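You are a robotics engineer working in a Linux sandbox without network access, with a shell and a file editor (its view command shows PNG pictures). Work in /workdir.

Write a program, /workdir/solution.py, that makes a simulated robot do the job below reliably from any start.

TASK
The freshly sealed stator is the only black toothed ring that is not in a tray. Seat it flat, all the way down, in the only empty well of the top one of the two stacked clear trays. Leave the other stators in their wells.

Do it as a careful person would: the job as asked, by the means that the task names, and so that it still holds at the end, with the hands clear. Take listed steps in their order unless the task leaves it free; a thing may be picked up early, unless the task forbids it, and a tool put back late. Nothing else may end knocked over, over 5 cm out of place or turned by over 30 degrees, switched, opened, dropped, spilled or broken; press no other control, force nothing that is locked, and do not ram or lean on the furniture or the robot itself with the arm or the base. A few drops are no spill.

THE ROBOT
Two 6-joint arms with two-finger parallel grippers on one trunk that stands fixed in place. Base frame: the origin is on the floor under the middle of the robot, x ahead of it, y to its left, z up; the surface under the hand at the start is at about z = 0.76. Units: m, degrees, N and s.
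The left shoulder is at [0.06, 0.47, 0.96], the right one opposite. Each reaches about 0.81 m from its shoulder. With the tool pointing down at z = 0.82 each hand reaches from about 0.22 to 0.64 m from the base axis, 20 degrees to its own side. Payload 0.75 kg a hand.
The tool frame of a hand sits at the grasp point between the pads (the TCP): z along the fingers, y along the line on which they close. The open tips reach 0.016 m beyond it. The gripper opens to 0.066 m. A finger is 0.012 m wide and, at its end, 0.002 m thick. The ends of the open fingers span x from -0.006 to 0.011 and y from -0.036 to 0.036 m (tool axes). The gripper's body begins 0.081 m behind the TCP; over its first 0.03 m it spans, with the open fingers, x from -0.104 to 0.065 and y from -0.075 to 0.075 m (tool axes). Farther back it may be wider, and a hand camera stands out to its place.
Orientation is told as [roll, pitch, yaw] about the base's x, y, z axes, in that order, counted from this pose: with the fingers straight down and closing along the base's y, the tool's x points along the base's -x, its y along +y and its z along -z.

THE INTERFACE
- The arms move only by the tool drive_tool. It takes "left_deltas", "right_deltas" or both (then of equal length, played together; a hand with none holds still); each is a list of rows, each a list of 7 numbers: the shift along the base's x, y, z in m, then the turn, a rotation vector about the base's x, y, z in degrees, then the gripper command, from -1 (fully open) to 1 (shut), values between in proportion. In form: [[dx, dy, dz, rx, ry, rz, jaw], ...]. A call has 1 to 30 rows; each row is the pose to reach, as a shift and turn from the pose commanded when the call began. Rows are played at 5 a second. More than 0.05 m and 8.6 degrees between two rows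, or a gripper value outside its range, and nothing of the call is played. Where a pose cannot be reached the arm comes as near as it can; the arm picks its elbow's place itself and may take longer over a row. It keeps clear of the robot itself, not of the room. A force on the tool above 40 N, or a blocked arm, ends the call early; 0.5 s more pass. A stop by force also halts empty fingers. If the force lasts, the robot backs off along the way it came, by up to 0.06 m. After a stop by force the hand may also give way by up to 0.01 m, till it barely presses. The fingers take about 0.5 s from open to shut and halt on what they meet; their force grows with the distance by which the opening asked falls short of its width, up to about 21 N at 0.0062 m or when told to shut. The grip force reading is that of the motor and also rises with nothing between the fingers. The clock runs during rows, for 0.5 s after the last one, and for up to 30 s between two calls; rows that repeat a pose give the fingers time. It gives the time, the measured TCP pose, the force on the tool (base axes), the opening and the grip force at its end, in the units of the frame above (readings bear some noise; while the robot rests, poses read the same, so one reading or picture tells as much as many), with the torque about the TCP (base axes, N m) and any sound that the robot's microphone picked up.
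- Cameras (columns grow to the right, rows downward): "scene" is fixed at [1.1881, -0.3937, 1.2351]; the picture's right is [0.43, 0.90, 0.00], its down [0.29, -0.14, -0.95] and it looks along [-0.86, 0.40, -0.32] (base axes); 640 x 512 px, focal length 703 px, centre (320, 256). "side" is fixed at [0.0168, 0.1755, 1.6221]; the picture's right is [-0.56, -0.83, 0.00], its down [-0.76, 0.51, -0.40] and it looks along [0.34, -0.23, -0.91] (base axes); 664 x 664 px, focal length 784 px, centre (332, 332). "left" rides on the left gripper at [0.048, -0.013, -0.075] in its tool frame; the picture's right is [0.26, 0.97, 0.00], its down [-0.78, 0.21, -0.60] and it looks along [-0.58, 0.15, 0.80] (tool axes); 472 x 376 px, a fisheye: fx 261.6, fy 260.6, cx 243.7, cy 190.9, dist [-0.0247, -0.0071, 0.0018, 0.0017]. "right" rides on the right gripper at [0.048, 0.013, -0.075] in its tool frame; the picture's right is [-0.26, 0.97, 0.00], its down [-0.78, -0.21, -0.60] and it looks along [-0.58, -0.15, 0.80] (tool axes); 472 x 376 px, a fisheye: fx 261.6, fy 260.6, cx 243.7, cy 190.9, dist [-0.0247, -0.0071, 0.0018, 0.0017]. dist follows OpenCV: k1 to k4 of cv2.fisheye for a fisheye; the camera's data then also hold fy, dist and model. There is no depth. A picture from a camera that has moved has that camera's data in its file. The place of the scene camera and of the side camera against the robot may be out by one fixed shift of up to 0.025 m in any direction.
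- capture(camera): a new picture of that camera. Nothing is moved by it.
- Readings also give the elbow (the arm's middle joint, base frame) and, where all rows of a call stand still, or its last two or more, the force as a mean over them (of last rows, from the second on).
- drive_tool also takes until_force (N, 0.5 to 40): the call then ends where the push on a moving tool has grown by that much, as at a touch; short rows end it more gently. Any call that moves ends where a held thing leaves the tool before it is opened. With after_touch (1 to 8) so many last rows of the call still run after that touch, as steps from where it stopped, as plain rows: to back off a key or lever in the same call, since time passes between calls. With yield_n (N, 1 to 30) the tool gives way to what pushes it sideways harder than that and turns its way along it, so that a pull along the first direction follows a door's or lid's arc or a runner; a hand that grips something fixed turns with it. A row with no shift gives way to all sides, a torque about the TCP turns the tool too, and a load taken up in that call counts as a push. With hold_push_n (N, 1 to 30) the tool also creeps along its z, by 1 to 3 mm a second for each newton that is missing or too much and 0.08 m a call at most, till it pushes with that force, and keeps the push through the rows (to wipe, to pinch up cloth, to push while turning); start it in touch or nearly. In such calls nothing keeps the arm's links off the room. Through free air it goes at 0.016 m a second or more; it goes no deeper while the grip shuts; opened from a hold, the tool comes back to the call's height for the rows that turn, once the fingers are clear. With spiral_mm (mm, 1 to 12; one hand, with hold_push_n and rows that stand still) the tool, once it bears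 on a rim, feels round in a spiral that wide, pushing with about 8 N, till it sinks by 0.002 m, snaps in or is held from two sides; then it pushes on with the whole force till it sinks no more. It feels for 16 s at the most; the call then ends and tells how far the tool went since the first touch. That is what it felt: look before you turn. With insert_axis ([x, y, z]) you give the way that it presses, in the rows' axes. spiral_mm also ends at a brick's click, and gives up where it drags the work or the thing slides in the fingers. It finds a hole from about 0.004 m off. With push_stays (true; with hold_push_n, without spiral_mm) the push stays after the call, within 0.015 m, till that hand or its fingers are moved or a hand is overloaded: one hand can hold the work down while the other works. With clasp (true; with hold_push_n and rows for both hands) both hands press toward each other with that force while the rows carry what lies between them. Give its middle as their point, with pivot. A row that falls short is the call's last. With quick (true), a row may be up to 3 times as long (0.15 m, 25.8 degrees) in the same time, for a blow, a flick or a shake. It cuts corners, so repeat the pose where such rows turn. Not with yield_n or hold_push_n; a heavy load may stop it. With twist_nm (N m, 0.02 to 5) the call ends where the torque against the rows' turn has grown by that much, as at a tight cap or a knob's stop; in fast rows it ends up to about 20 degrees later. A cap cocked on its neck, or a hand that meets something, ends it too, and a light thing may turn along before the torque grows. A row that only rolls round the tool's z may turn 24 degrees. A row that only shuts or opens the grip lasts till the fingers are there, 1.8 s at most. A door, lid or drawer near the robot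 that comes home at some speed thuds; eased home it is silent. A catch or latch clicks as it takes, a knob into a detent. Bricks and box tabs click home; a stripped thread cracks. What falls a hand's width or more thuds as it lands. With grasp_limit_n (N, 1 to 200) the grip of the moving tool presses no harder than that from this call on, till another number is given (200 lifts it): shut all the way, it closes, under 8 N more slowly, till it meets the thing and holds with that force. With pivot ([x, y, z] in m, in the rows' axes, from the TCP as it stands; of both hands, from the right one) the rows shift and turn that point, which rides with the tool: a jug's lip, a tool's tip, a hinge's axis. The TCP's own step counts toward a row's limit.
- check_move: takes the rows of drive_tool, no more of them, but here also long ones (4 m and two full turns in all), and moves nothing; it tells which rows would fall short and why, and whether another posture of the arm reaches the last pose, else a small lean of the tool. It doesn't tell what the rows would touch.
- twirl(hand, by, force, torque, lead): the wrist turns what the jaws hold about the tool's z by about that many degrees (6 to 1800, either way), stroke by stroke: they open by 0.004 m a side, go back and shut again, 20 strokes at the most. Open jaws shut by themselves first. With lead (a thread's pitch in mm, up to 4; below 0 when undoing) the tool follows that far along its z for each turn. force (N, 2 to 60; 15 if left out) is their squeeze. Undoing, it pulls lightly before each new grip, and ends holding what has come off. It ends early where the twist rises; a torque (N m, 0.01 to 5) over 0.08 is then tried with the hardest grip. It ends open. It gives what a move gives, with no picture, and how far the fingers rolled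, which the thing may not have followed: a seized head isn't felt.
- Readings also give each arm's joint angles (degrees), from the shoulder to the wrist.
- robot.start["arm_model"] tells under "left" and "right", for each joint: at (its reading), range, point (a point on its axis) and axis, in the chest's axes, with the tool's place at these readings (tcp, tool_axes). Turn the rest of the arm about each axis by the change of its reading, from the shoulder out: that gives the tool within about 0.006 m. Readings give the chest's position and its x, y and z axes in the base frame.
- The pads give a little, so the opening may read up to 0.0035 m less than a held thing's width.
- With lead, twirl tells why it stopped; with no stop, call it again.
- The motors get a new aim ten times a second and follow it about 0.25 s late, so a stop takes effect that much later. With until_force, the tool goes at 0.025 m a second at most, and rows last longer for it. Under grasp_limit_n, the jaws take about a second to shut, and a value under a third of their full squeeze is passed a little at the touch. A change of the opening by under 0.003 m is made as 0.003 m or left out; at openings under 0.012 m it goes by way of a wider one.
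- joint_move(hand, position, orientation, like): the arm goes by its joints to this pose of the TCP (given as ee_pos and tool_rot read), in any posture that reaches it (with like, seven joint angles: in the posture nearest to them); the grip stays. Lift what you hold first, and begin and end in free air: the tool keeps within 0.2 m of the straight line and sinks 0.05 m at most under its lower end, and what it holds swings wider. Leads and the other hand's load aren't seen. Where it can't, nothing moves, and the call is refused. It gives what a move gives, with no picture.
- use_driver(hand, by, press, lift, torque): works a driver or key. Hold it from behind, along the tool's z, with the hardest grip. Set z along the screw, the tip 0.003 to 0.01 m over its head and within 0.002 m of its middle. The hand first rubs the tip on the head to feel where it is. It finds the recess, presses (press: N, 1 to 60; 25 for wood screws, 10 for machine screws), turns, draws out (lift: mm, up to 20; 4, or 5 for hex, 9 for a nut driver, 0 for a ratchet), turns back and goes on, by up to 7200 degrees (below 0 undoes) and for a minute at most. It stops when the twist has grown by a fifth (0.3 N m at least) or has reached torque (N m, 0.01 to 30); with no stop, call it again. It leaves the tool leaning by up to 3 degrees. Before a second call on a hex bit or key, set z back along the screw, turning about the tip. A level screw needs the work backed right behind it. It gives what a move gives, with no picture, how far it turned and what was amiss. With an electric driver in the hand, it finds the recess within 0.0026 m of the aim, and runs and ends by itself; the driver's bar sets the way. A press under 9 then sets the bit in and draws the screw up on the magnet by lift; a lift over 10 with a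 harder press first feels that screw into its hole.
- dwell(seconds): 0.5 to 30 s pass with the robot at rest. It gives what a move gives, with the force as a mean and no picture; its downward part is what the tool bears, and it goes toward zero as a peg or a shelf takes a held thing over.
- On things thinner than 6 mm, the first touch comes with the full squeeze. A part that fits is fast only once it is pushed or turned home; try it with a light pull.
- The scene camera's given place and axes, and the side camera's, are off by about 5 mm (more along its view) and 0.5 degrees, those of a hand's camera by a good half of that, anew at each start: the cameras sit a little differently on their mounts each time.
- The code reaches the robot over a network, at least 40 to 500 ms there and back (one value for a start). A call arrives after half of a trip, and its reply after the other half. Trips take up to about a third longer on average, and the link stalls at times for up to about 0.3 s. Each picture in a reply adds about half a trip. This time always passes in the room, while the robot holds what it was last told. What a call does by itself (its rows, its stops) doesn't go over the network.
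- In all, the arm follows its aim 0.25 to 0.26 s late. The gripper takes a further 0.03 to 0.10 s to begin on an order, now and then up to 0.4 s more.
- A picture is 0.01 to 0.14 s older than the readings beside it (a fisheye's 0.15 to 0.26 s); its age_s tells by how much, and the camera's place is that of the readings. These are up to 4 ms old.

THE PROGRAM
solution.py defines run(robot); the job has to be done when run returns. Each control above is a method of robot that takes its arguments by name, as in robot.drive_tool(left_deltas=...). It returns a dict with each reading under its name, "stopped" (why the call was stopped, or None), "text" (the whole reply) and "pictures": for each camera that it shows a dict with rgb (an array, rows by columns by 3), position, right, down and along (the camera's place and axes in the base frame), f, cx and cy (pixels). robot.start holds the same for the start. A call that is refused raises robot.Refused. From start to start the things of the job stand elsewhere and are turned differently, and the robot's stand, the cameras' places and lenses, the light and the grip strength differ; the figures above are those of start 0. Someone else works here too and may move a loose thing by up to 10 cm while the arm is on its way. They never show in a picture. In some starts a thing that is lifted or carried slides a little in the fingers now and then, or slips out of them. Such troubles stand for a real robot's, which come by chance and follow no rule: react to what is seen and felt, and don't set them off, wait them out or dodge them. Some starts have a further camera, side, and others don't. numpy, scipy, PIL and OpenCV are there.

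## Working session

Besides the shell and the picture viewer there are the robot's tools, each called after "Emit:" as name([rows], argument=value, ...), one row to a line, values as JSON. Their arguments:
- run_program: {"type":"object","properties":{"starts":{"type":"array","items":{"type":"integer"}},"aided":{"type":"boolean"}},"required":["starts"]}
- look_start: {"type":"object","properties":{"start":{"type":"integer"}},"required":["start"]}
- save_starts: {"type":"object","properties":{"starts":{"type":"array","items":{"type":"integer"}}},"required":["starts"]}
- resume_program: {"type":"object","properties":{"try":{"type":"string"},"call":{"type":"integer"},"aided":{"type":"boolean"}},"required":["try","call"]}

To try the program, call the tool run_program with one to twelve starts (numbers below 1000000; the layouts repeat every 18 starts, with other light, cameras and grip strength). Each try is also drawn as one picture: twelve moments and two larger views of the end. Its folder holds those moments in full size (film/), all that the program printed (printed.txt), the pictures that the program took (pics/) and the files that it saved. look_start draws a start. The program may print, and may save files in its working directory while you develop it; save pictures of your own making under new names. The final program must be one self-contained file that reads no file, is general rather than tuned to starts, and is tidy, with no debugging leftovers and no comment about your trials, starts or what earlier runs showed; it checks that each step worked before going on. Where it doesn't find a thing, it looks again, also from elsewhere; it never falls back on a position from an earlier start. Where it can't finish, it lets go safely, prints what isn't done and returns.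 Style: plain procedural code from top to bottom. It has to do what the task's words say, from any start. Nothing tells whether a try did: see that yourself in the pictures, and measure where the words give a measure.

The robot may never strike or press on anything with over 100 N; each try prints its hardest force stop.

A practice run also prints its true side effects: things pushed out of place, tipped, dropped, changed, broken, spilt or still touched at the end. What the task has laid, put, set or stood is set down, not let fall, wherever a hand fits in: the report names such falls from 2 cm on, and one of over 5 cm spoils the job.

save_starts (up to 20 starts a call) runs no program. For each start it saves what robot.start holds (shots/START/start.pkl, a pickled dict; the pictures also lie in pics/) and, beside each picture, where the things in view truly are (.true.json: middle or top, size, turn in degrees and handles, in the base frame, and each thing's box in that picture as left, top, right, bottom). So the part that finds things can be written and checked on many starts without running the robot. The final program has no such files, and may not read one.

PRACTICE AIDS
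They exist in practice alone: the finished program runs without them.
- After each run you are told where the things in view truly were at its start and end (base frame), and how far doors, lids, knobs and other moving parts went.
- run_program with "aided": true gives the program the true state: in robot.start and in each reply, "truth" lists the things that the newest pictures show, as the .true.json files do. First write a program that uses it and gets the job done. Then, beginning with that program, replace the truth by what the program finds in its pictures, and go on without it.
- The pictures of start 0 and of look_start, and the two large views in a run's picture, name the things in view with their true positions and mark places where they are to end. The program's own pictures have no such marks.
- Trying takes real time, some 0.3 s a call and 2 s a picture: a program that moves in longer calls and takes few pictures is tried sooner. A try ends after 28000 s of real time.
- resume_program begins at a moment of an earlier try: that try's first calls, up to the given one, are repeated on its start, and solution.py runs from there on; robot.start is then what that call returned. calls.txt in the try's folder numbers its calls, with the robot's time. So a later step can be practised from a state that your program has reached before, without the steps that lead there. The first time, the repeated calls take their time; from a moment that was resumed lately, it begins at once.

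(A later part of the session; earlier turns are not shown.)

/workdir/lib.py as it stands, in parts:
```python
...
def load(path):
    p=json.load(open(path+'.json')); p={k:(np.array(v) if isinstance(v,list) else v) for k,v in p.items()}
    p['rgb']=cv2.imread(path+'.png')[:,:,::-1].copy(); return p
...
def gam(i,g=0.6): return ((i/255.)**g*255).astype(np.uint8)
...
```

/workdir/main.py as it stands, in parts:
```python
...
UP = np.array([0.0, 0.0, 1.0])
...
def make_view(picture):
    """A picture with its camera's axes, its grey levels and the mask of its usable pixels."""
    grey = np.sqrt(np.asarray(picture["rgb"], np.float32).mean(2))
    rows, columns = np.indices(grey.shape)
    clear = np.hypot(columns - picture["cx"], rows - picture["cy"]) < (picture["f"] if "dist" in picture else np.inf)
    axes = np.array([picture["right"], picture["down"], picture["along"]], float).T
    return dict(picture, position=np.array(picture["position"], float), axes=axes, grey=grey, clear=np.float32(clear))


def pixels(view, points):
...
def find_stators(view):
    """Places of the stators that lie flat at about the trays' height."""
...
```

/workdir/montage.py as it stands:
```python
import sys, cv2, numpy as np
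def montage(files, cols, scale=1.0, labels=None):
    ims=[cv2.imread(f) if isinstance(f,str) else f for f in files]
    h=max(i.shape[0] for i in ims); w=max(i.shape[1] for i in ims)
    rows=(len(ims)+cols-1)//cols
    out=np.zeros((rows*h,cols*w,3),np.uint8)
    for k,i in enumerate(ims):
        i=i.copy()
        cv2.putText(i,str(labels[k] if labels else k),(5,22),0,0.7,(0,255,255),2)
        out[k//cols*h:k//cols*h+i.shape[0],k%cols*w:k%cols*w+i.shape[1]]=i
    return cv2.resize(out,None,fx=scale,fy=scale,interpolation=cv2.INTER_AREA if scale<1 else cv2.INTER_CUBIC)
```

View /workdir/runs/035_start1017/film.png

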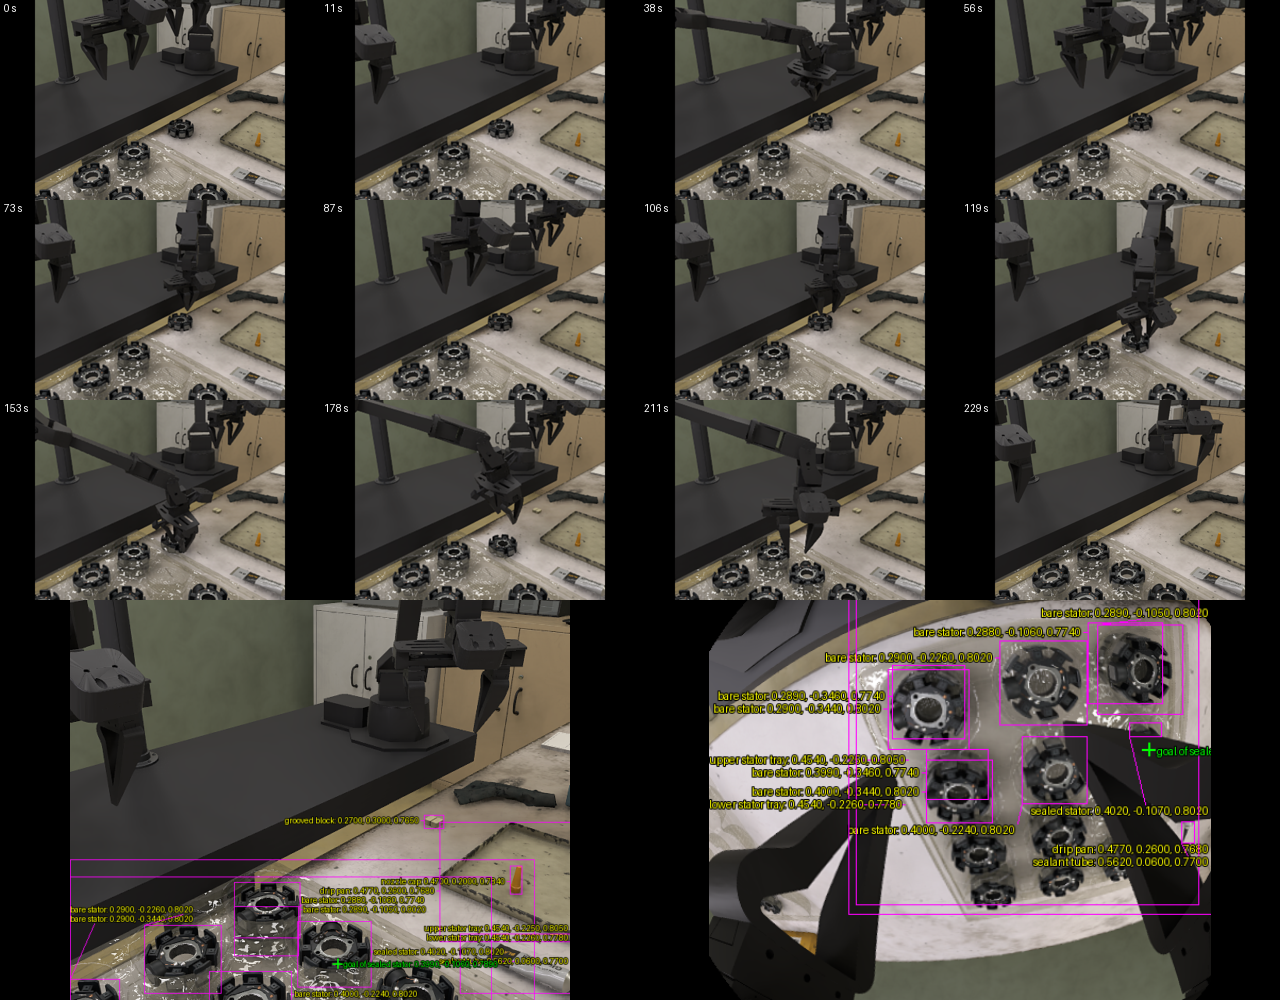

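```bash
cd /workdir; for s in 1007 1014 1016 1017; do echo == $s; grep -i "left the tool\|thud\|fell\|stopped" runs/035_start$s/calls.txt | cut -c1-260; done; head -5 runs/035_start1017/calls.txt | cut -c1-300; ls runs/035_start1017 runs/035_start1017/pics | head -30; ls runs/035_start1017/film
```

```text
== 1007
== 1014
== 1016
== 1017
1 0.1 s capture
2 6.2 s drive_tool
3 8.6 s drive_tool
4 8.7 s capture
5 11.2 s drive_tool
runs/035_start1017:
calls.txt
film
film.png
pics
printed.txt
solution.py

runs/035_start1017/pics:
000_left.json
000_left.png
000_right.json
000_right.png
000_scene.json
000_scene.png
000_side.json
000_side.png
001_right.json
001_right.png
005_left.json
005_left.png
009_right.json
009_right.png
012_right.json
012_right.png
016_right.json
016_right.png
019_right.json
019_right.png
021_right.json
00_0s.png
01_11s.png
02_38s.png
03_56s.png
04_73s.png
05_87s.png
06_106s.png
07_119s.png
08_153s.png
09_178s.png
10_211s.png
11_229s.png
```

```bash
cd /workdir; cat > a32.py <<'E'
from dev import *
import glob,json,sys,os
run=sys.argv[1]; tiles=[]
for d in sorted(glob.glob(f'runs/{run}_*')):
    fs=sorted(glob.glob(d+'/pics/*_right.png')); f=fs[-1]
    j=json.load(open(f[:-4]+'.json')); im=cv2.imread(f)
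    pic=dict(j,rgb=im[:,:,::-1]); v=make_view(pic)
    P=find_stators(v)
    # the well is the grid place nearest the picture's aim
    aim=v['position']+np.array([0.12,-0.02,0])*1; c=P[np.argmin(norm((P-aim)[:,:2],axis=1))] if len(P) else aim*[1,1,0]+UP*.8
    u=pixels(v,c).astype(int); crop=cv2.getRectSubPix(lib.gam(im,0.7),(150,110),(float(u[0]),float(u[1])))
    crop=cv2.resize(crop,None,fx=2.4,fy=2.4,interpolation=cv2.INTER_CUBIC); cv2.putText(crop,d[-4:],(4,18),0,0.6,(0,0,255),2); tiles.append(crop)
while len(tiles)%4: tiles.append(0*tiles[0])
cv2.imwrite('tmp/a32.png',np.vstack([np.hstack(tiles[i:i+4]) for i in range(0,len(tiles),4)]))
E
python3 a32.py 035; for s in 1007 1014 1016 1017; do echo == $s; awk '{printf "%s:%s%s ", $1,$2,($4=="capture"?"c":"")}' runs/035_start$s/calls.txt; echo; ls runs/035_start$s/pics | grep png | tr '\n' ' '; echo; done
```

```text
== 1007
1:0.2c 2:6.3 3:8.8 4:9.0c 5:11.6 6:14.1 7:14.3c 8:24.2 9:24.4c 10:26.5 11:28.2 12:28.4c 13:30.3 14:33.5 15:34.6 16:36.2 17:37.5 18:37.7c 19:47.2 20:47.4c 21:49.4 22:51.1 23:52.6 24:53.0c 25:54.5 26:54.7c 27:56.6 28:56.8c 29:58.7 30:58.9c 31:61.6 32:63.3 33:65.2 34:68.9 35:70.6 36:72.0 37:72.2c 38:83.6 39:83.8c 40:86.0 41:87.7 42:87.9c 43:89.4 44:89.6c 45:91.5 46:91.7c 47:93.6 48:93.8c 49:96.2 50:96.4c 51:101.5 52:102.8 53:103.0c 54:105.8 55:106.8 56:107.0c 57:110.0 58:111.5 59:112.6 60:112.8c 61:114.5 62:116.4 63:117.7 64:120.0 65:121.7 66:123.0 67:123.2c 68:136.0 69:138.5 70:139.6 71:139.7c 
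000_left.png 000_right.png 000_scene.png 000_side.png 001_right.png 005_left.png 009_right.png 012_right.png 015_right.png 023_right.png 026_right.png 031_right.png 033_right.png 035_right.png 038_right.png 047_right.png 050_right.png 053_right.png 056_right.png 058_right.png 060_right.png 063_right.png 067_right.png 070_right.png 075_right.png 084_right.png 089_left.png 
== 1014
1:0.2c 2:7.1 3:9.6 4:9.8c 5:12.7 6:15.4 7:15.6c 8:25.7 9:26.0c 10:28.2 11:29.9 12:30.2c 13:31.8 14:32.0c 15:34.0 16:34.2c 17:36.4 18:36.6c 19:39.4 20:41.1 21:43.1 22:46.1 23:47.9 24:49.4 25:49.6c 26:59.6 27:59.9c 28:62.0 29:63.8 30:64.0c 31:65.8 32:68.7 33:70.5 34:72.0 35:72.2c 36:82.3 37:85.1 38:86.2 39:86.4c 40:88.7 41:90.6 42:91.7 43:92.0c 44:93.5 45:93.8c 46:95.8 47:96.0c 48:98.1 49:98.3c 50:100.2 51:100.4c 52:102.8 53:103.0c 54:105.0 55:106.5 56:107.6 57:109.8 58:111.8 59:113.5 60:116.1 61:117.9 62:120.4 63:123.1 64:123.3c 65:135.2 66:136.3 67:136.6c 68:138.8 69:140.5 70:141.6 71:141.9c 72:143.5 73:143.7c 74:145.7 75:145.9c 76:147.9 77:148.1c 78:150.5 79:151.6 80:151.9c 81:155.7 82:155.9c 83:158.5 84:158.7c 85:162.0 86:163.5 87:164.8 88:165.0c 89:167.0 90:168.9 91:170.3 92:174.4 93:175.8 94:177.6 95:179.1 96:179.3c 97:191.8 98:194.3 99:194.6c 
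000_left.png 000_right.png 000_scene.png 000_side.png 001_right.png 005_left.png 009_right.png 012_right.png 015_right.png 018_right.png 020_right.png 022_right.png 031_right.png 034_right.png 037_right.png 044_right.png 049_left.png 054_left.png 056_left.png 059_left.png 061_left.png 064_left.png 066_left.png 080_right.png 084_right.png 088_right.png 091_right.png 093_right.png 095_right.png 099_right.png 101_right.png 103_right.png 108_right.png 117_right.png 121_left.png 
== 1016
1:0.3c 2:7.0 3:9.8 4:10.2c 5:13.2 6:16.1 7:16.5c 8:26.9 9:30.2 10:31.6 11:32.0c 12:34.5 13:36.5 14:37.8 15:38.2c 16:40.0 17:40.5c 18:42.7 19:43.2c 20:45.5 21:45.9c 22:48.5 23:51.1 24:53.2 25:54.8 26:57.5 27:59.6 28:62.4 29:65.4 30:66.7 31:67.1c 32:76.5 33:79.9 34:81.2 35:81.6c 36:84.1 37:86.2 38:87.5 39:87.9c 40:89.8 41:90.2c 42:92.5 43:92.9c 44:95.2 45:95.6c 46:97.7 47:98.1c 48:100.3 49:100.7c 50:103.0 51:104.9 52:106.2 53:108.8 54:110.9 55:112.9 56:115.6 57:117.5 58:120.2 59:123.2 60:123.6c 61:135.0 62:135.5c 63:137.9 64:139.9 65:141.2 66:142.5 67:142.9c 68:145.0 69:146.3 70:146.8c 71:149.0 72:149.4c 73:151.7 74:152.1c 75:154.8 76:156.1 77:156.5c 78:161.2 79:162.7 80:163.2c 81:165.7 82:167.0 83:167.4c 84:170.7 85:172.5 86:173.8 87:174.2c 88:176.3 89:178.4 90:179.9 91:182.7 92:184.6 93:186.3 94:186.7c 95:198.6 96:201.3 97:201.7c 
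000_left.png 000_right.png 000_scene.png 000_side.png 001_right.png 005_left.png 009_right.png 014_left.png 020_left.png 022_left.png 024_left.png 027_left.png 040_right.png 045_left.png 051_left.png 053_left.png 055_left.png 058_left.png 060_left.png 063_left.png 077_right.png 080_right.png 086_right.png 089_right.png 091_right.png 094_right.png 097_right.png 101_right.png 104_right.png 109_right.png 117_right.png 121_left.png 
== 1017
1:0.1c 2:6.2 3:8.6 4:8.7c 5:11.2 6:13.6 7:13.8c 8:25.2 9:25.3c 10:27.3 11:28.9 12:30.0 13:30.1c 14:31.5 15:31.6c 16:33.4 17:33.5c 18:35.3 19:35.5c 20:38.3 21:40.3 22:42.1 23:46.4 24:48.5 25:49.7 26:49.8c 27:56.4c 28:59.6 29:62.0 30:62.1c 31:64.2 32:65.8 33:65.9c 34:67.3 35:67.4c 36:69.1 37:69.2c 38:71.2 39:71.3c 40:73.5 41:75.1 42:76.9 43:78.1 44:80.3 45:82.0 46:84.3 47:86.8 48:86.9c 49:93.8c 50:97.3 51:99.8 52:99.9c 53:101.9 54:103.5 55:104.5 56:104.6c 57:106.0 58:106.2c 59:108.0 60:108.1c 61:109.9 62:110.0c 63:111.6 64:111.8c 65:114.4 66:115.4 67:115.5c 68:117.3 69:118.7 70:119.7 71:121.3 72:123.1 73:124.7 74:127.1 75:128.8 76:131.2 77:133.6 78:133.7c 79:144.4 80:145.4 81:145.5c 82:147.6 83:149.4 84:149.6c 85:151.0 86:151.1c 87:152.9 88:153.0c 89:154.9 90:155.0c 91:157.5 92:159.1 93:160.9 94:164.5 95:166.6 96:167.8 97:167.9c 98:178.3 99:179.3 100:179.4c 101:181.5 102:183.1 103:183.2c 104:184.6 105:184.7c 106:186.6 107:186.8c 108:188.6 109:188.7c 110:190.9 111:191.9 112:192.1c 113:197.1 114:198.1 115:198.2c 116:200.2 117:200.4c 118:203.4 119:204.8 120:205.8 121:206.0c 122:207.8 123:209.6 124:210.8 125:213.0 126:215.5 127:216.7 128:216.8c 129:226.2 130:228.7 131:228.8c 
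000_left.png 000_right.png 000_scene.png 000_side.png 001_right.png 005_left.png 009_right.png 012_right.png 016_right.png 019_right.png 021_right.png 023_right.png 032_right.png 033_left.png 038_left.png 041_left.png 044_left.png 046_left.png 048_left.png 060_right.png 061_left.png 066_left.png 070_left.png 073_left.png 075_left.png 077_left.png 079_left.png 083_left.png 096_right.png 100_right.png 103_right.png 105_right.png 108_right.png 110_right.png 118_right.png 122_right.png 125_right.png 127_right.png 129_right.png 132_right.png 135_right.png 138_right.png 141_right.png 145_right.png 153_right.png 157_left.png 
```

View /workdir/tmp/a32.png

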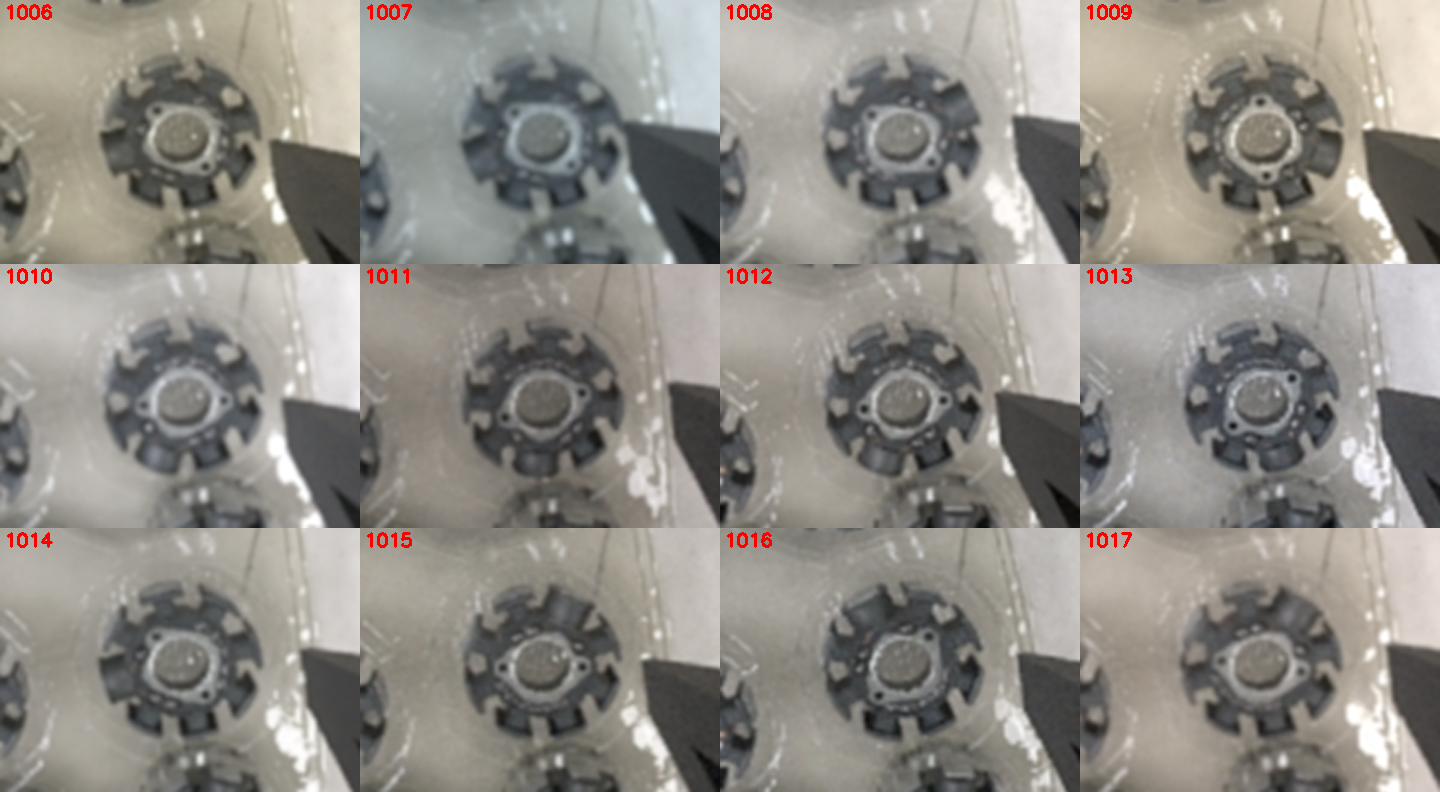

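Emit:
run_program(starts=[1018,1019,1020,1021,1022,1023])

```text
start 1018: the program ran to its end; ended at 58 s after 40 calls; force stops 0; side effects: none; picture: runs/036_start1018/film.png
truly, at the start (base frame, m): sealed stator middle [0.374, 0.058, 0.773], turned -111.0 degrees; upper tray empty well top [0.4, -0.104, 0.789], turned -90.0 degrees; bare stator middle [0.29, -0.104, 0.802], turned -90.0 degrees; bare stator middle [0.29, -0.225, 0.802], turned -90.0 degrees; bare stator middle [0.4, -0.223, 0.802], turned -90.0 degrees; bare stator middle [0.288, -0.106, 0.774], turned -109.0 degrees; upper stator tray middle [0.455, -0.224, 0.805], turned -90.0 degrees; bare stator middle [0.51, -0.105, 0.802], turned 160.0 degrees; lower stator tray middle [0.454, -0.226, 0.778], turned -90.0 degrees; bare stator middle [0.508, -0.225, 0.802], turned -165.0 degrees; bare stator middle [0.29, -0.343, 0.802], turned -90.0 degrees; bare stator middle [0.508, -0.105, 0.774], turned -7.0 degrees; bare stator middle [0.4, -0.343, 0.802], turned -90.0 degrees; nozzle cap middle [0.47, 0.2, 0.784], turned -90.0 degrees; bare stator middle [0.509, -0.225, 0.774], turned 130.0 degrees; bare stator middle [0.289, -0.346, 0.774], turned 165.0 degrees
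truly, at the end (base frame, m): sealed stator middle [0.399, -0.101, 0.802], turned -95.0 degrees; upper tray empty well top [0.401, -0.105, 0.789], turned -90.0 degrees; bare stator middle [0.29, -0.104, 0.802], turned -90.0 degrees; bare stator middle [0.29, -0.225, 0.802], turned -90.0 degrees; grooved block middle [0.27, 0.3, 0.765], turned -90.0 degrees; bare stator middle [0.288, -0.106, 0.774], turned -109.0 degrees; bare stator middle [0.4, -0.223, 0.802], turned -90.0 degrees; upper stator tray middle [0.455, -0.225, 0.805], turned -90.0 degrees; bare stator middle [0.51, -0.105, 0.802], turned 160.0 degrees; lower stator tray middle [0.453, -0.225, 0.778], turned -90.0 degrees; bare stator middle [0.508, -0.226, 0.802], turned -165.0 degrees; bare stator middle [0.508, -0.105, 0.774], turned -7.0 degrees; rag middle [0.311, 0.499, 0.769], its own corners [[0.231, 0.51, 0.761], [0.24, 0.42, 0.767], [0.399, 0.51, 0.766], [0.377, 0.563, 0.76]], 59% lying open; bare stator middle [0.29, -0.343, 0.802], turned -90.0 degrees; nozzle cap middle [0.47, 0.2, 0.784], turned -90.0 degrees; bare stator middle [0.4, -0.343, 0.802], turned -90.0 degrees
Done: the sealed stator lies flat in the well, level with its neighbours.

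start 1019: the program ran to its end; ended at 172 s after 103 calls; force stops 0; side effects: none; picture: runs/036_start1019/film.png
truly, at the start (base frame, m): sealed stator middle [0.274, 0.115, 0.773], turned 146.0 degrees; upper tray empty well top [0.4, -0.104, 0.789], turned -90.0 degrees; bare stator middle [0.29, -0.104, 0.802], turned -90.0 degrees; nozzle cap middle [0.47, 0.2, 0.784], turned -90.0 degrees; drip pan middle [0.478, 0.26, 0.768], turned -89.0 degrees; bare stator middle [0.288, -0.106, 0.774], turned -109.0 degrees; grooved block middle [0.27, 0.3, 0.765], turned -90.0 degrees; bare stator middle [0.29, -0.225, 0.802], turned -90.0 degrees; bare stator middle [0.4, -0.223, 0.802], turned -90.0 degrees; upper stator tray middle [0.454, -0.225, 0.805], turned -90.0 degrees; sealant tube middle [0.562, 0.06, 0.77], turned 0.0 degrees; bare stator middle [0.51, -0.105, 0.802], turned 160.0 degrees; lower stator tray middle [0.453, -0.226, 0.778], turned -90.0 degrees; bare stator middle [0.29, -0.343, 0.802], turned -90.0 degrees; bare stator middle [0.508, -0.105, 0.774], turned -7.0 degrees; bare stator middle [0.508, -0.226, 0.802], turned -165.0 degrees
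truly, at the end (base frame, m): sealed stator middle [0.4, -0.103, 0.802], turned 64.0 degrees; upper tray empty well top [0.399, -0.105, 0.789], turned -90.0 degrees; bare stator middle [0.289, -0.105, 0.802], turned -90.0 degrees; bare stator middle [0.29, -0.226, 0.802], turned -90.0 degrees; bare stator middle [0.4, -0.224, 0.802], turned -90.0 degrees; grooved block middle [0.27, 0.3, 0.765], turned -90.0 degrees; bare stator middle [0.288, -0.106, 0.774], turned -109.0 degrees; upper stator tray middle [0.454, -0.225, 0.805], turned -90.0 degrees; bare stator middle [0.509, -0.105, 0.802], turned 160.0 degrees; lower stator tray middle [0.453, -0.226, 0.778], turned -90.0 degrees; bare stator middle [0.508, -0.226, 0.802], turned -165.0 degrees; bare stator middle [0.508, -0.105, 0.774], turned -7.0 degrees; bare stator middle [0.29, -0.344, 0.802], turned -90.0 degrees; rag middle [0.311, 0.499, 0.769], its own corners [[0.231, 0.51, 0.761], [0.24, 0.42, 0.767], [0.399, 0.51, 0.766], [0.377, 0.562, 0.76]], 59% lying open; bare stator middle [0.4, -0.344, 0.802], turned -90.0 degrees; bare stator middle [0.509, -0.225, 0.774], turned 130.0 degrees
Done: the sealed stator lies flat in the well, level with its neighbours.

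start 1020: the program ran to its end; ended at 92 s after 58 calls; force stops 0; side effects: none; picture: runs/036_start1020/film.png
truly, at the start (base frame, m): sealed stator middle [0.305, 0.155, 0.773], turned -166.0 degrees; upper tray empty well top [0.45, -0.104, 0.789], turned -90.0 degrees; bare stator middle [0.34, -0.104, 0.802], turned -90.0 degrees; bare stator middle [0.338, -0.106, 0.774], turned -109.0 degrees; bare stator middle [0.34, -0.225, 0.802], turned -90.0 degrees; bare stator middle [0.45, -0.223, 0.802], turned -90.0 degrees; upper stator tray middle [0.504, -0.225, 0.805], turned -90.0 degrees; bare stator middle [0.56, -0.105, 0.802], turned 160.0 degrees; lower stator tray middle [0.503, -0.226, 0.778], turned -90.0 degrees; bare stator middle [0.34, -0.343, 0.802], turned -90.0 degrees; bare stator middle [0.558, -0.105, 0.774], turned -7.0 degrees; bare stator middle [0.558, -0.226, 0.802], turned -165.0 degrees; grooved block middle [0.32, 0.3, 0.765], turned -90.0 degrees; bare stator middle [0.339, -0.346, 0.774], turned 165.0 degrees; bare stator middle [0.45, -0.343, 0.802], turned -90.0 degrees; nozzle cap middle [0.52, 0.2, 0.784], turned -90.0 degrees
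truly, at the end (base frame, m): sealed stator middle [0.451, -0.104, 0.802], turned 107.0 degrees; upper tray empty well top [0.449, -0.106, 0.789], turned -90.0 degrees; bare stator middle [0.339, -0.105, 0.802], turned -90.0 degrees; bare stator middle [0.34, -0.226, 0.802], turned -90.0 degrees; bare stator middle [0.45, -0.224, 0.802], turned -90.0 degrees; bare stator middle [0.338, -0.106, 0.774], turned -109.0 degrees; grooved block middle [0.32, 0.3, 0.765], turned -90.0 degrees; upper stator tray middle [0.504, -0.225, 0.805], turned -90.0 degrees; bare stator middle [0.559, -0.105, 0.802], turned 160.0 degrees; lower stator tray middle [0.503, -0.226, 0.778], turned -90.0 degrees; bare stator middle [0.558, -0.226, 0.802], turned -165.0 degrees; bare stator middle [0.558, -0.105, 0.774], turned -7.0 degrees; bare stator middle [0.34, -0.344, 0.802], turned -90.0 degrees; bare stator middle [0.45, -0.344, 0.802], turned -90.0 degrees; bare stator middle [0.559, -0.226, 0.774], turned 130.0 degrees; rag middle [0.361, 0.499, 0.769], its own corners [[0.281, 0.51, 0.761], [0.29, 0.42, 0.767], [0.449, 0.51, 0.766], [0.427, 0.562, 0.76]], 59% lying open
Done: the sealed stator lies flat in the well, level with its neighbours.

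start 1021: the program ran to its end; ended at 64 s after 38 calls; force stops 0; side effects: none; picture: runs/036_start1021/film.png
truly, at the start (base frame, m): sealed stator middle [0.268, -0.002, 0.773], turned 123.0 degrees; upper tray empty well top [0.4, -0.154, 0.789], turned -90.0 degrees; bare stator middle [0.29, -0.275, 0.802], turned -90.0 degrees; bare stator middle [0.4, -0.273, 0.802], turned -90.0 degrees; bare stator middle [0.29, -0.154, 0.802], turned -90.0 degrees; upper stator tray middle [0.454, -0.275, 0.805], turned -90.0 degrees; bare stator middle [0.29, -0.393, 0.802], turned -90.0 degrees; bare stator middle [0.4, -0.393, 0.802], turned -90.0 degrees; bare stator middle [0.288, -0.156, 0.774], turned -109.0 degrees; lower stator tray middle [0.453, -0.276, 0.778], turned -90.0 degrees; bare stator middle [0.508, -0.276, 0.802], turned -165.0 degrees; bare stator middle [0.51, -0.155, 0.802], turned 160.0 degrees; bare stator middle [0.289, -0.396, 0.774], turned 165.0 degrees; bare stator middle [0.399, -0.396, 0.774], turned -144.0 degrees; bare stator middle [0.509, -0.275, 0.774], turned 130.0 degrees; bare stator middle [0.51, -0.395, 0.802], turned 70.0 degrees
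truly, at the end (base frame, m): sealed stator middle [0.398, -0.156, 0.802], turned 18.0 degrees; upper tray empty well top [0.398, -0.156, 0.789], turned -90.0 degrees; bare stator middle [0.289, -0.155, 0.802], turned -90.0 degrees; bare stator middle [0.289, -0.276, 0.802], turned -90.0 degrees; bare stator middle [0.399, -0.274, 0.802], turned -90.0 degrees; bare stator middle [0.288, -0.156, 0.774], turned -109.0 degrees; grooved block middle [0.27, 0.25, 0.765], turned -90.0 degrees; upper stator tray middle [0.454, -0.276, 0.805], turned -90.0 degrees; rag middle [0.311, 0.449, 0.769], its own corners [[0.231, 0.46, 0.761], [0.24, 0.37, 0.767], [0.399, 0.46, 0.766], [0.377, 0.512, 0.76]], 59% lying open; bare stator middle [0.509, -0.155, 0.802], turned 160.0 degrees; lower stator tray middle [0.453, -0.276, 0.778], turned -90.0 degrees; bare stator middle [0.508, -0.276, 0.802], turned -165.0 degrees; bare stator middle [0.508, -0.155, 0.774], turned -7.0 degrees; bare stator middle [0.29, -0.394, 0.802], turned -90.0 degrees; bare stator middle [0.4, -0.394, 0.802], turned -90.0 degrees; bare stator middle [0.509, -0.275, 0.774], turned 130.0 degrees
truly, parts that move: test button slides from 0 (shut) to 4 (open) mm: -0 at the start, -0 to -0 on the way, -0 at the end
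Done: the sealed stator lies flat in the well, level with its neighbours.

start 1022: the program ran to its end; ended at 72 s after 42 calls; force stops 0; side effects: none; picture: runs/036_start1022/film.png
truly, at the start (base frame, m): sealed stator middle [0.271, 0.056, 0.773], turned 83.0 degrees; upper tray empty well top [0.4, -0.154, 0.789], turned -90.0 degrees; bare stator middle [0.4, -0.273, 0.802], turned -90.0 degrees; upper stator tray middle [0.455, -0.274, 0.805], turned -90.0 degrees; bare stator middle [0.29, -0.275, 0.802], turned -90.0 degrees; lower stator tray middle [0.454, -0.276, 0.778], turned -90.0 degrees; bare stator middle [0.508, -0.275, 0.802], turned -165.0 degrees; bare stator middle [0.29, -0.154, 0.802], turned -90.0 degrees; bare stator middle [0.4, -0.393, 0.802], turned -90.0 degrees; bare stator middle [0.51, -0.155, 0.802], turned 160.0 degrees; bare stator middle [0.29, -0.393, 0.802], turned -90.0 degrees; bare stator middle [0.509, -0.275, 0.774], turned 130.0 degrees; bare stator middle [0.288, -0.156, 0.774], turned -109.0 degrees; bare stator middle [0.399, -0.396, 0.774], turned -144.0 degrees; nozzle cap middle [0.47, 0.15, 0.784], turned -90.0 degrees; bare stator middle [0.51, -0.395, 0.802], turned 70.0 degrees
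truly, at the end (base frame, m): sealed stator middle [0.4, -0.155, 0.802], turned 19.0 degrees; upper tray empty well top [0.397, -0.158, 0.789], turned -89.0 degrees; bare stator middle [0.288, -0.157, 0.802], turned -89.0 degrees; grooved block middle [0.27, 0.25, 0.765], turned -90.0 degrees; bare stator middle [0.289, -0.279, 0.802], turned -89.0 degrees; bare stator middle [0.288, -0.156, 0.774], turned -109.0 degrees; bare stator middle [0.399, -0.275, 0.802], turned -89.0 degrees; upper stator tray middle [0.453, -0.277, 0.805], turned -89.0 degrees; rag middle [0.311, 0.449, 0.769], its own corners [[0.231, 0.46, 0.761], [0.24, 0.37, 0.767], [0.399, 0.46, 0.766], [0.377, 0.513, 0.76]], 59% lying open; bare stator middle [0.508, -0.156, 0.802], turned 161.0 degrees; lower stator tray middle [0.454, -0.276, 0.778], turned -90.0 degrees; bare stator middle [0.507, -0.277, 0.802], turned -164.0 degrees; bare stator middle [0.508, -0.155, 0.774], turned -7.0 degrees; bare stator middle [0.29, -0.397, 0.802], turned -89.0 degrees; bare stator middle [0.4, -0.395, 0.802], turned -89.0 degrees; bare stator middle [0.509, -0.275, 0.774], turned 130.0 degrees
Done: the sealed stator lies flat in the well, level with its neighbours.

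start 1023: the program ran to its end; ended at 119 s after 70 calls; force stops 0; side effects: none; picture: runs/036_start1023/film.png
truly, at the start (base frame, m): sealed stator middle [0.251, 0.13, 0.773], turned 118.0 degrees; upper tray empty well top [0.4, -0.054, 0.789], turned -90.0 degrees; bare stator middle [0.29, -0.054, 0.802], turned -90.0 degrees; bare stator middle [0.29, -0.175, 0.802], turned -90.0 degrees; bare stator middle [0.4, -0.173, 0.802], turned -90.0 degrees; upper stator tray middle [0.454, -0.175, 0.805], turned -90.0 degrees; bare stator middle [0.288, -0.056, 0.774], turned -109.0 degrees; lower stator tray middle [0.453, -0.176, 0.778], turned -90.0 degrees; bare stator middle [0.51, -0.055, 0.802], turned 160.0 degrees; bare stator middle [0.508, -0.176, 0.802], turned -165.0 degrees; bare stator middle [0.29, -0.293, 0.802], turned -90.0 degrees; bare stator middle [0.4, -0.293, 0.802], turned -90.0 degrees; bare stator middle [0.508, -0.055, 0.774], turned -7.0 degrees; bare stator middle [0.509, -0.175, 0.774], turned 130.0 degrees; bare stator middle [0.289, -0.296, 0.774], turned 165.0 degrees; bare stator middle [0.399, -0.296, 0.774], turned -144.0 degrees
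truly, at the end (base frame, m): sealed stator middle [0.402, -0.052, 0.802], turned 139.0 degrees; upper tray empty well top [0.403, -0.052, 0.789], turned -91.0 degrees; bare stator middle [0.292, -0.052, 0.802], turned -90.0 degrees; bare stator middle [0.291, -0.173, 0.802], turned -91.0 degrees; grooved block middle [0.27, 0.35, 0.765], turned -90.0 degrees; bare stator middle [0.402, -0.171, 0.802], turned -91.0 degrees; bare stator middle [0.29, -0.054, 0.774], turned -109.0 degrees; upper stator tray middle [0.457, -0.173, 0.805], turned -91.0 degrees; bare stator middle [0.513, -0.054, 0.802], turned 160.0 degrees; lower stator tray middle [0.454, -0.175, 0.778], turned -90.0 degrees; bare stator middle [0.51, -0.175, 0.802], turned -165.0 degrees; bare stator middle [0.51, -0.055, 0.774], turned -7.0 degrees; nozzle cap middle [0.47, 0.25, 0.784], turned -90.0 degrees; bare stator middle [0.291, -0.291, 0.802], turned -90.0 degrees; bare stator middle [0.401, -0.291, 0.802], turned -90.0 degrees; bare stator middle [0.51, -0.175, 0.774], turned 130.0 degrees
Done: the sealed stator lies flat in the well, level with its neighbours.
```

```bash
cd /workdir; python3 a32.py 036; cmp main.py solution.py && cmp solution.py runs/036_start1023/solution.py && echo same; cp solution.py tmp/final.py
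```

```text
same
```

View /workdir/tmp/a32.png

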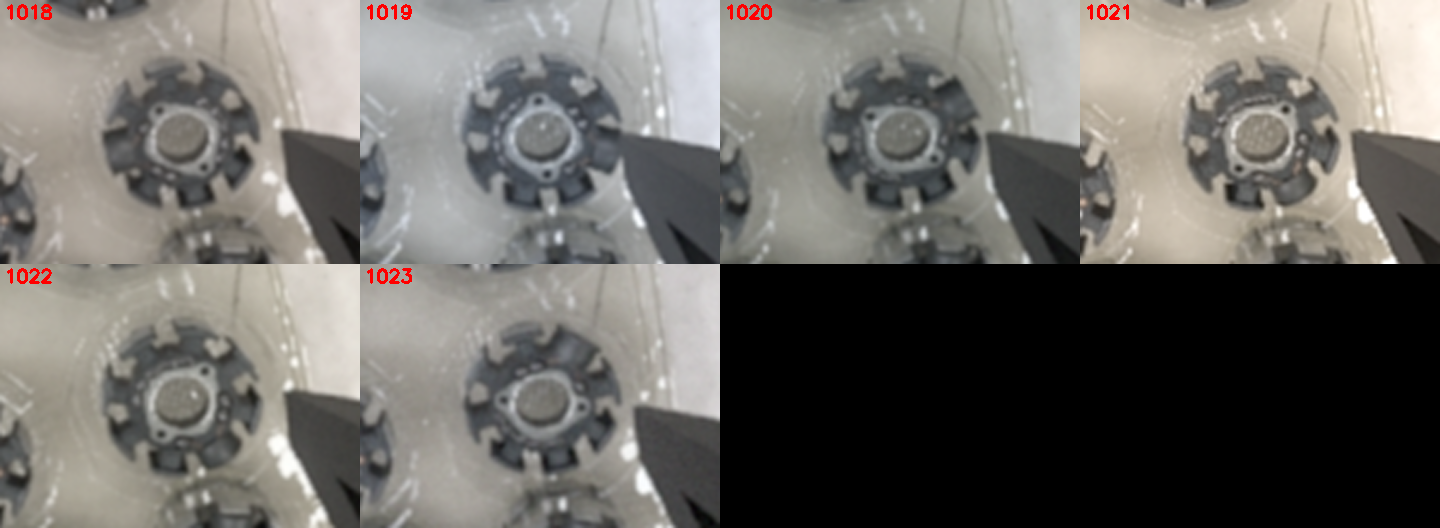

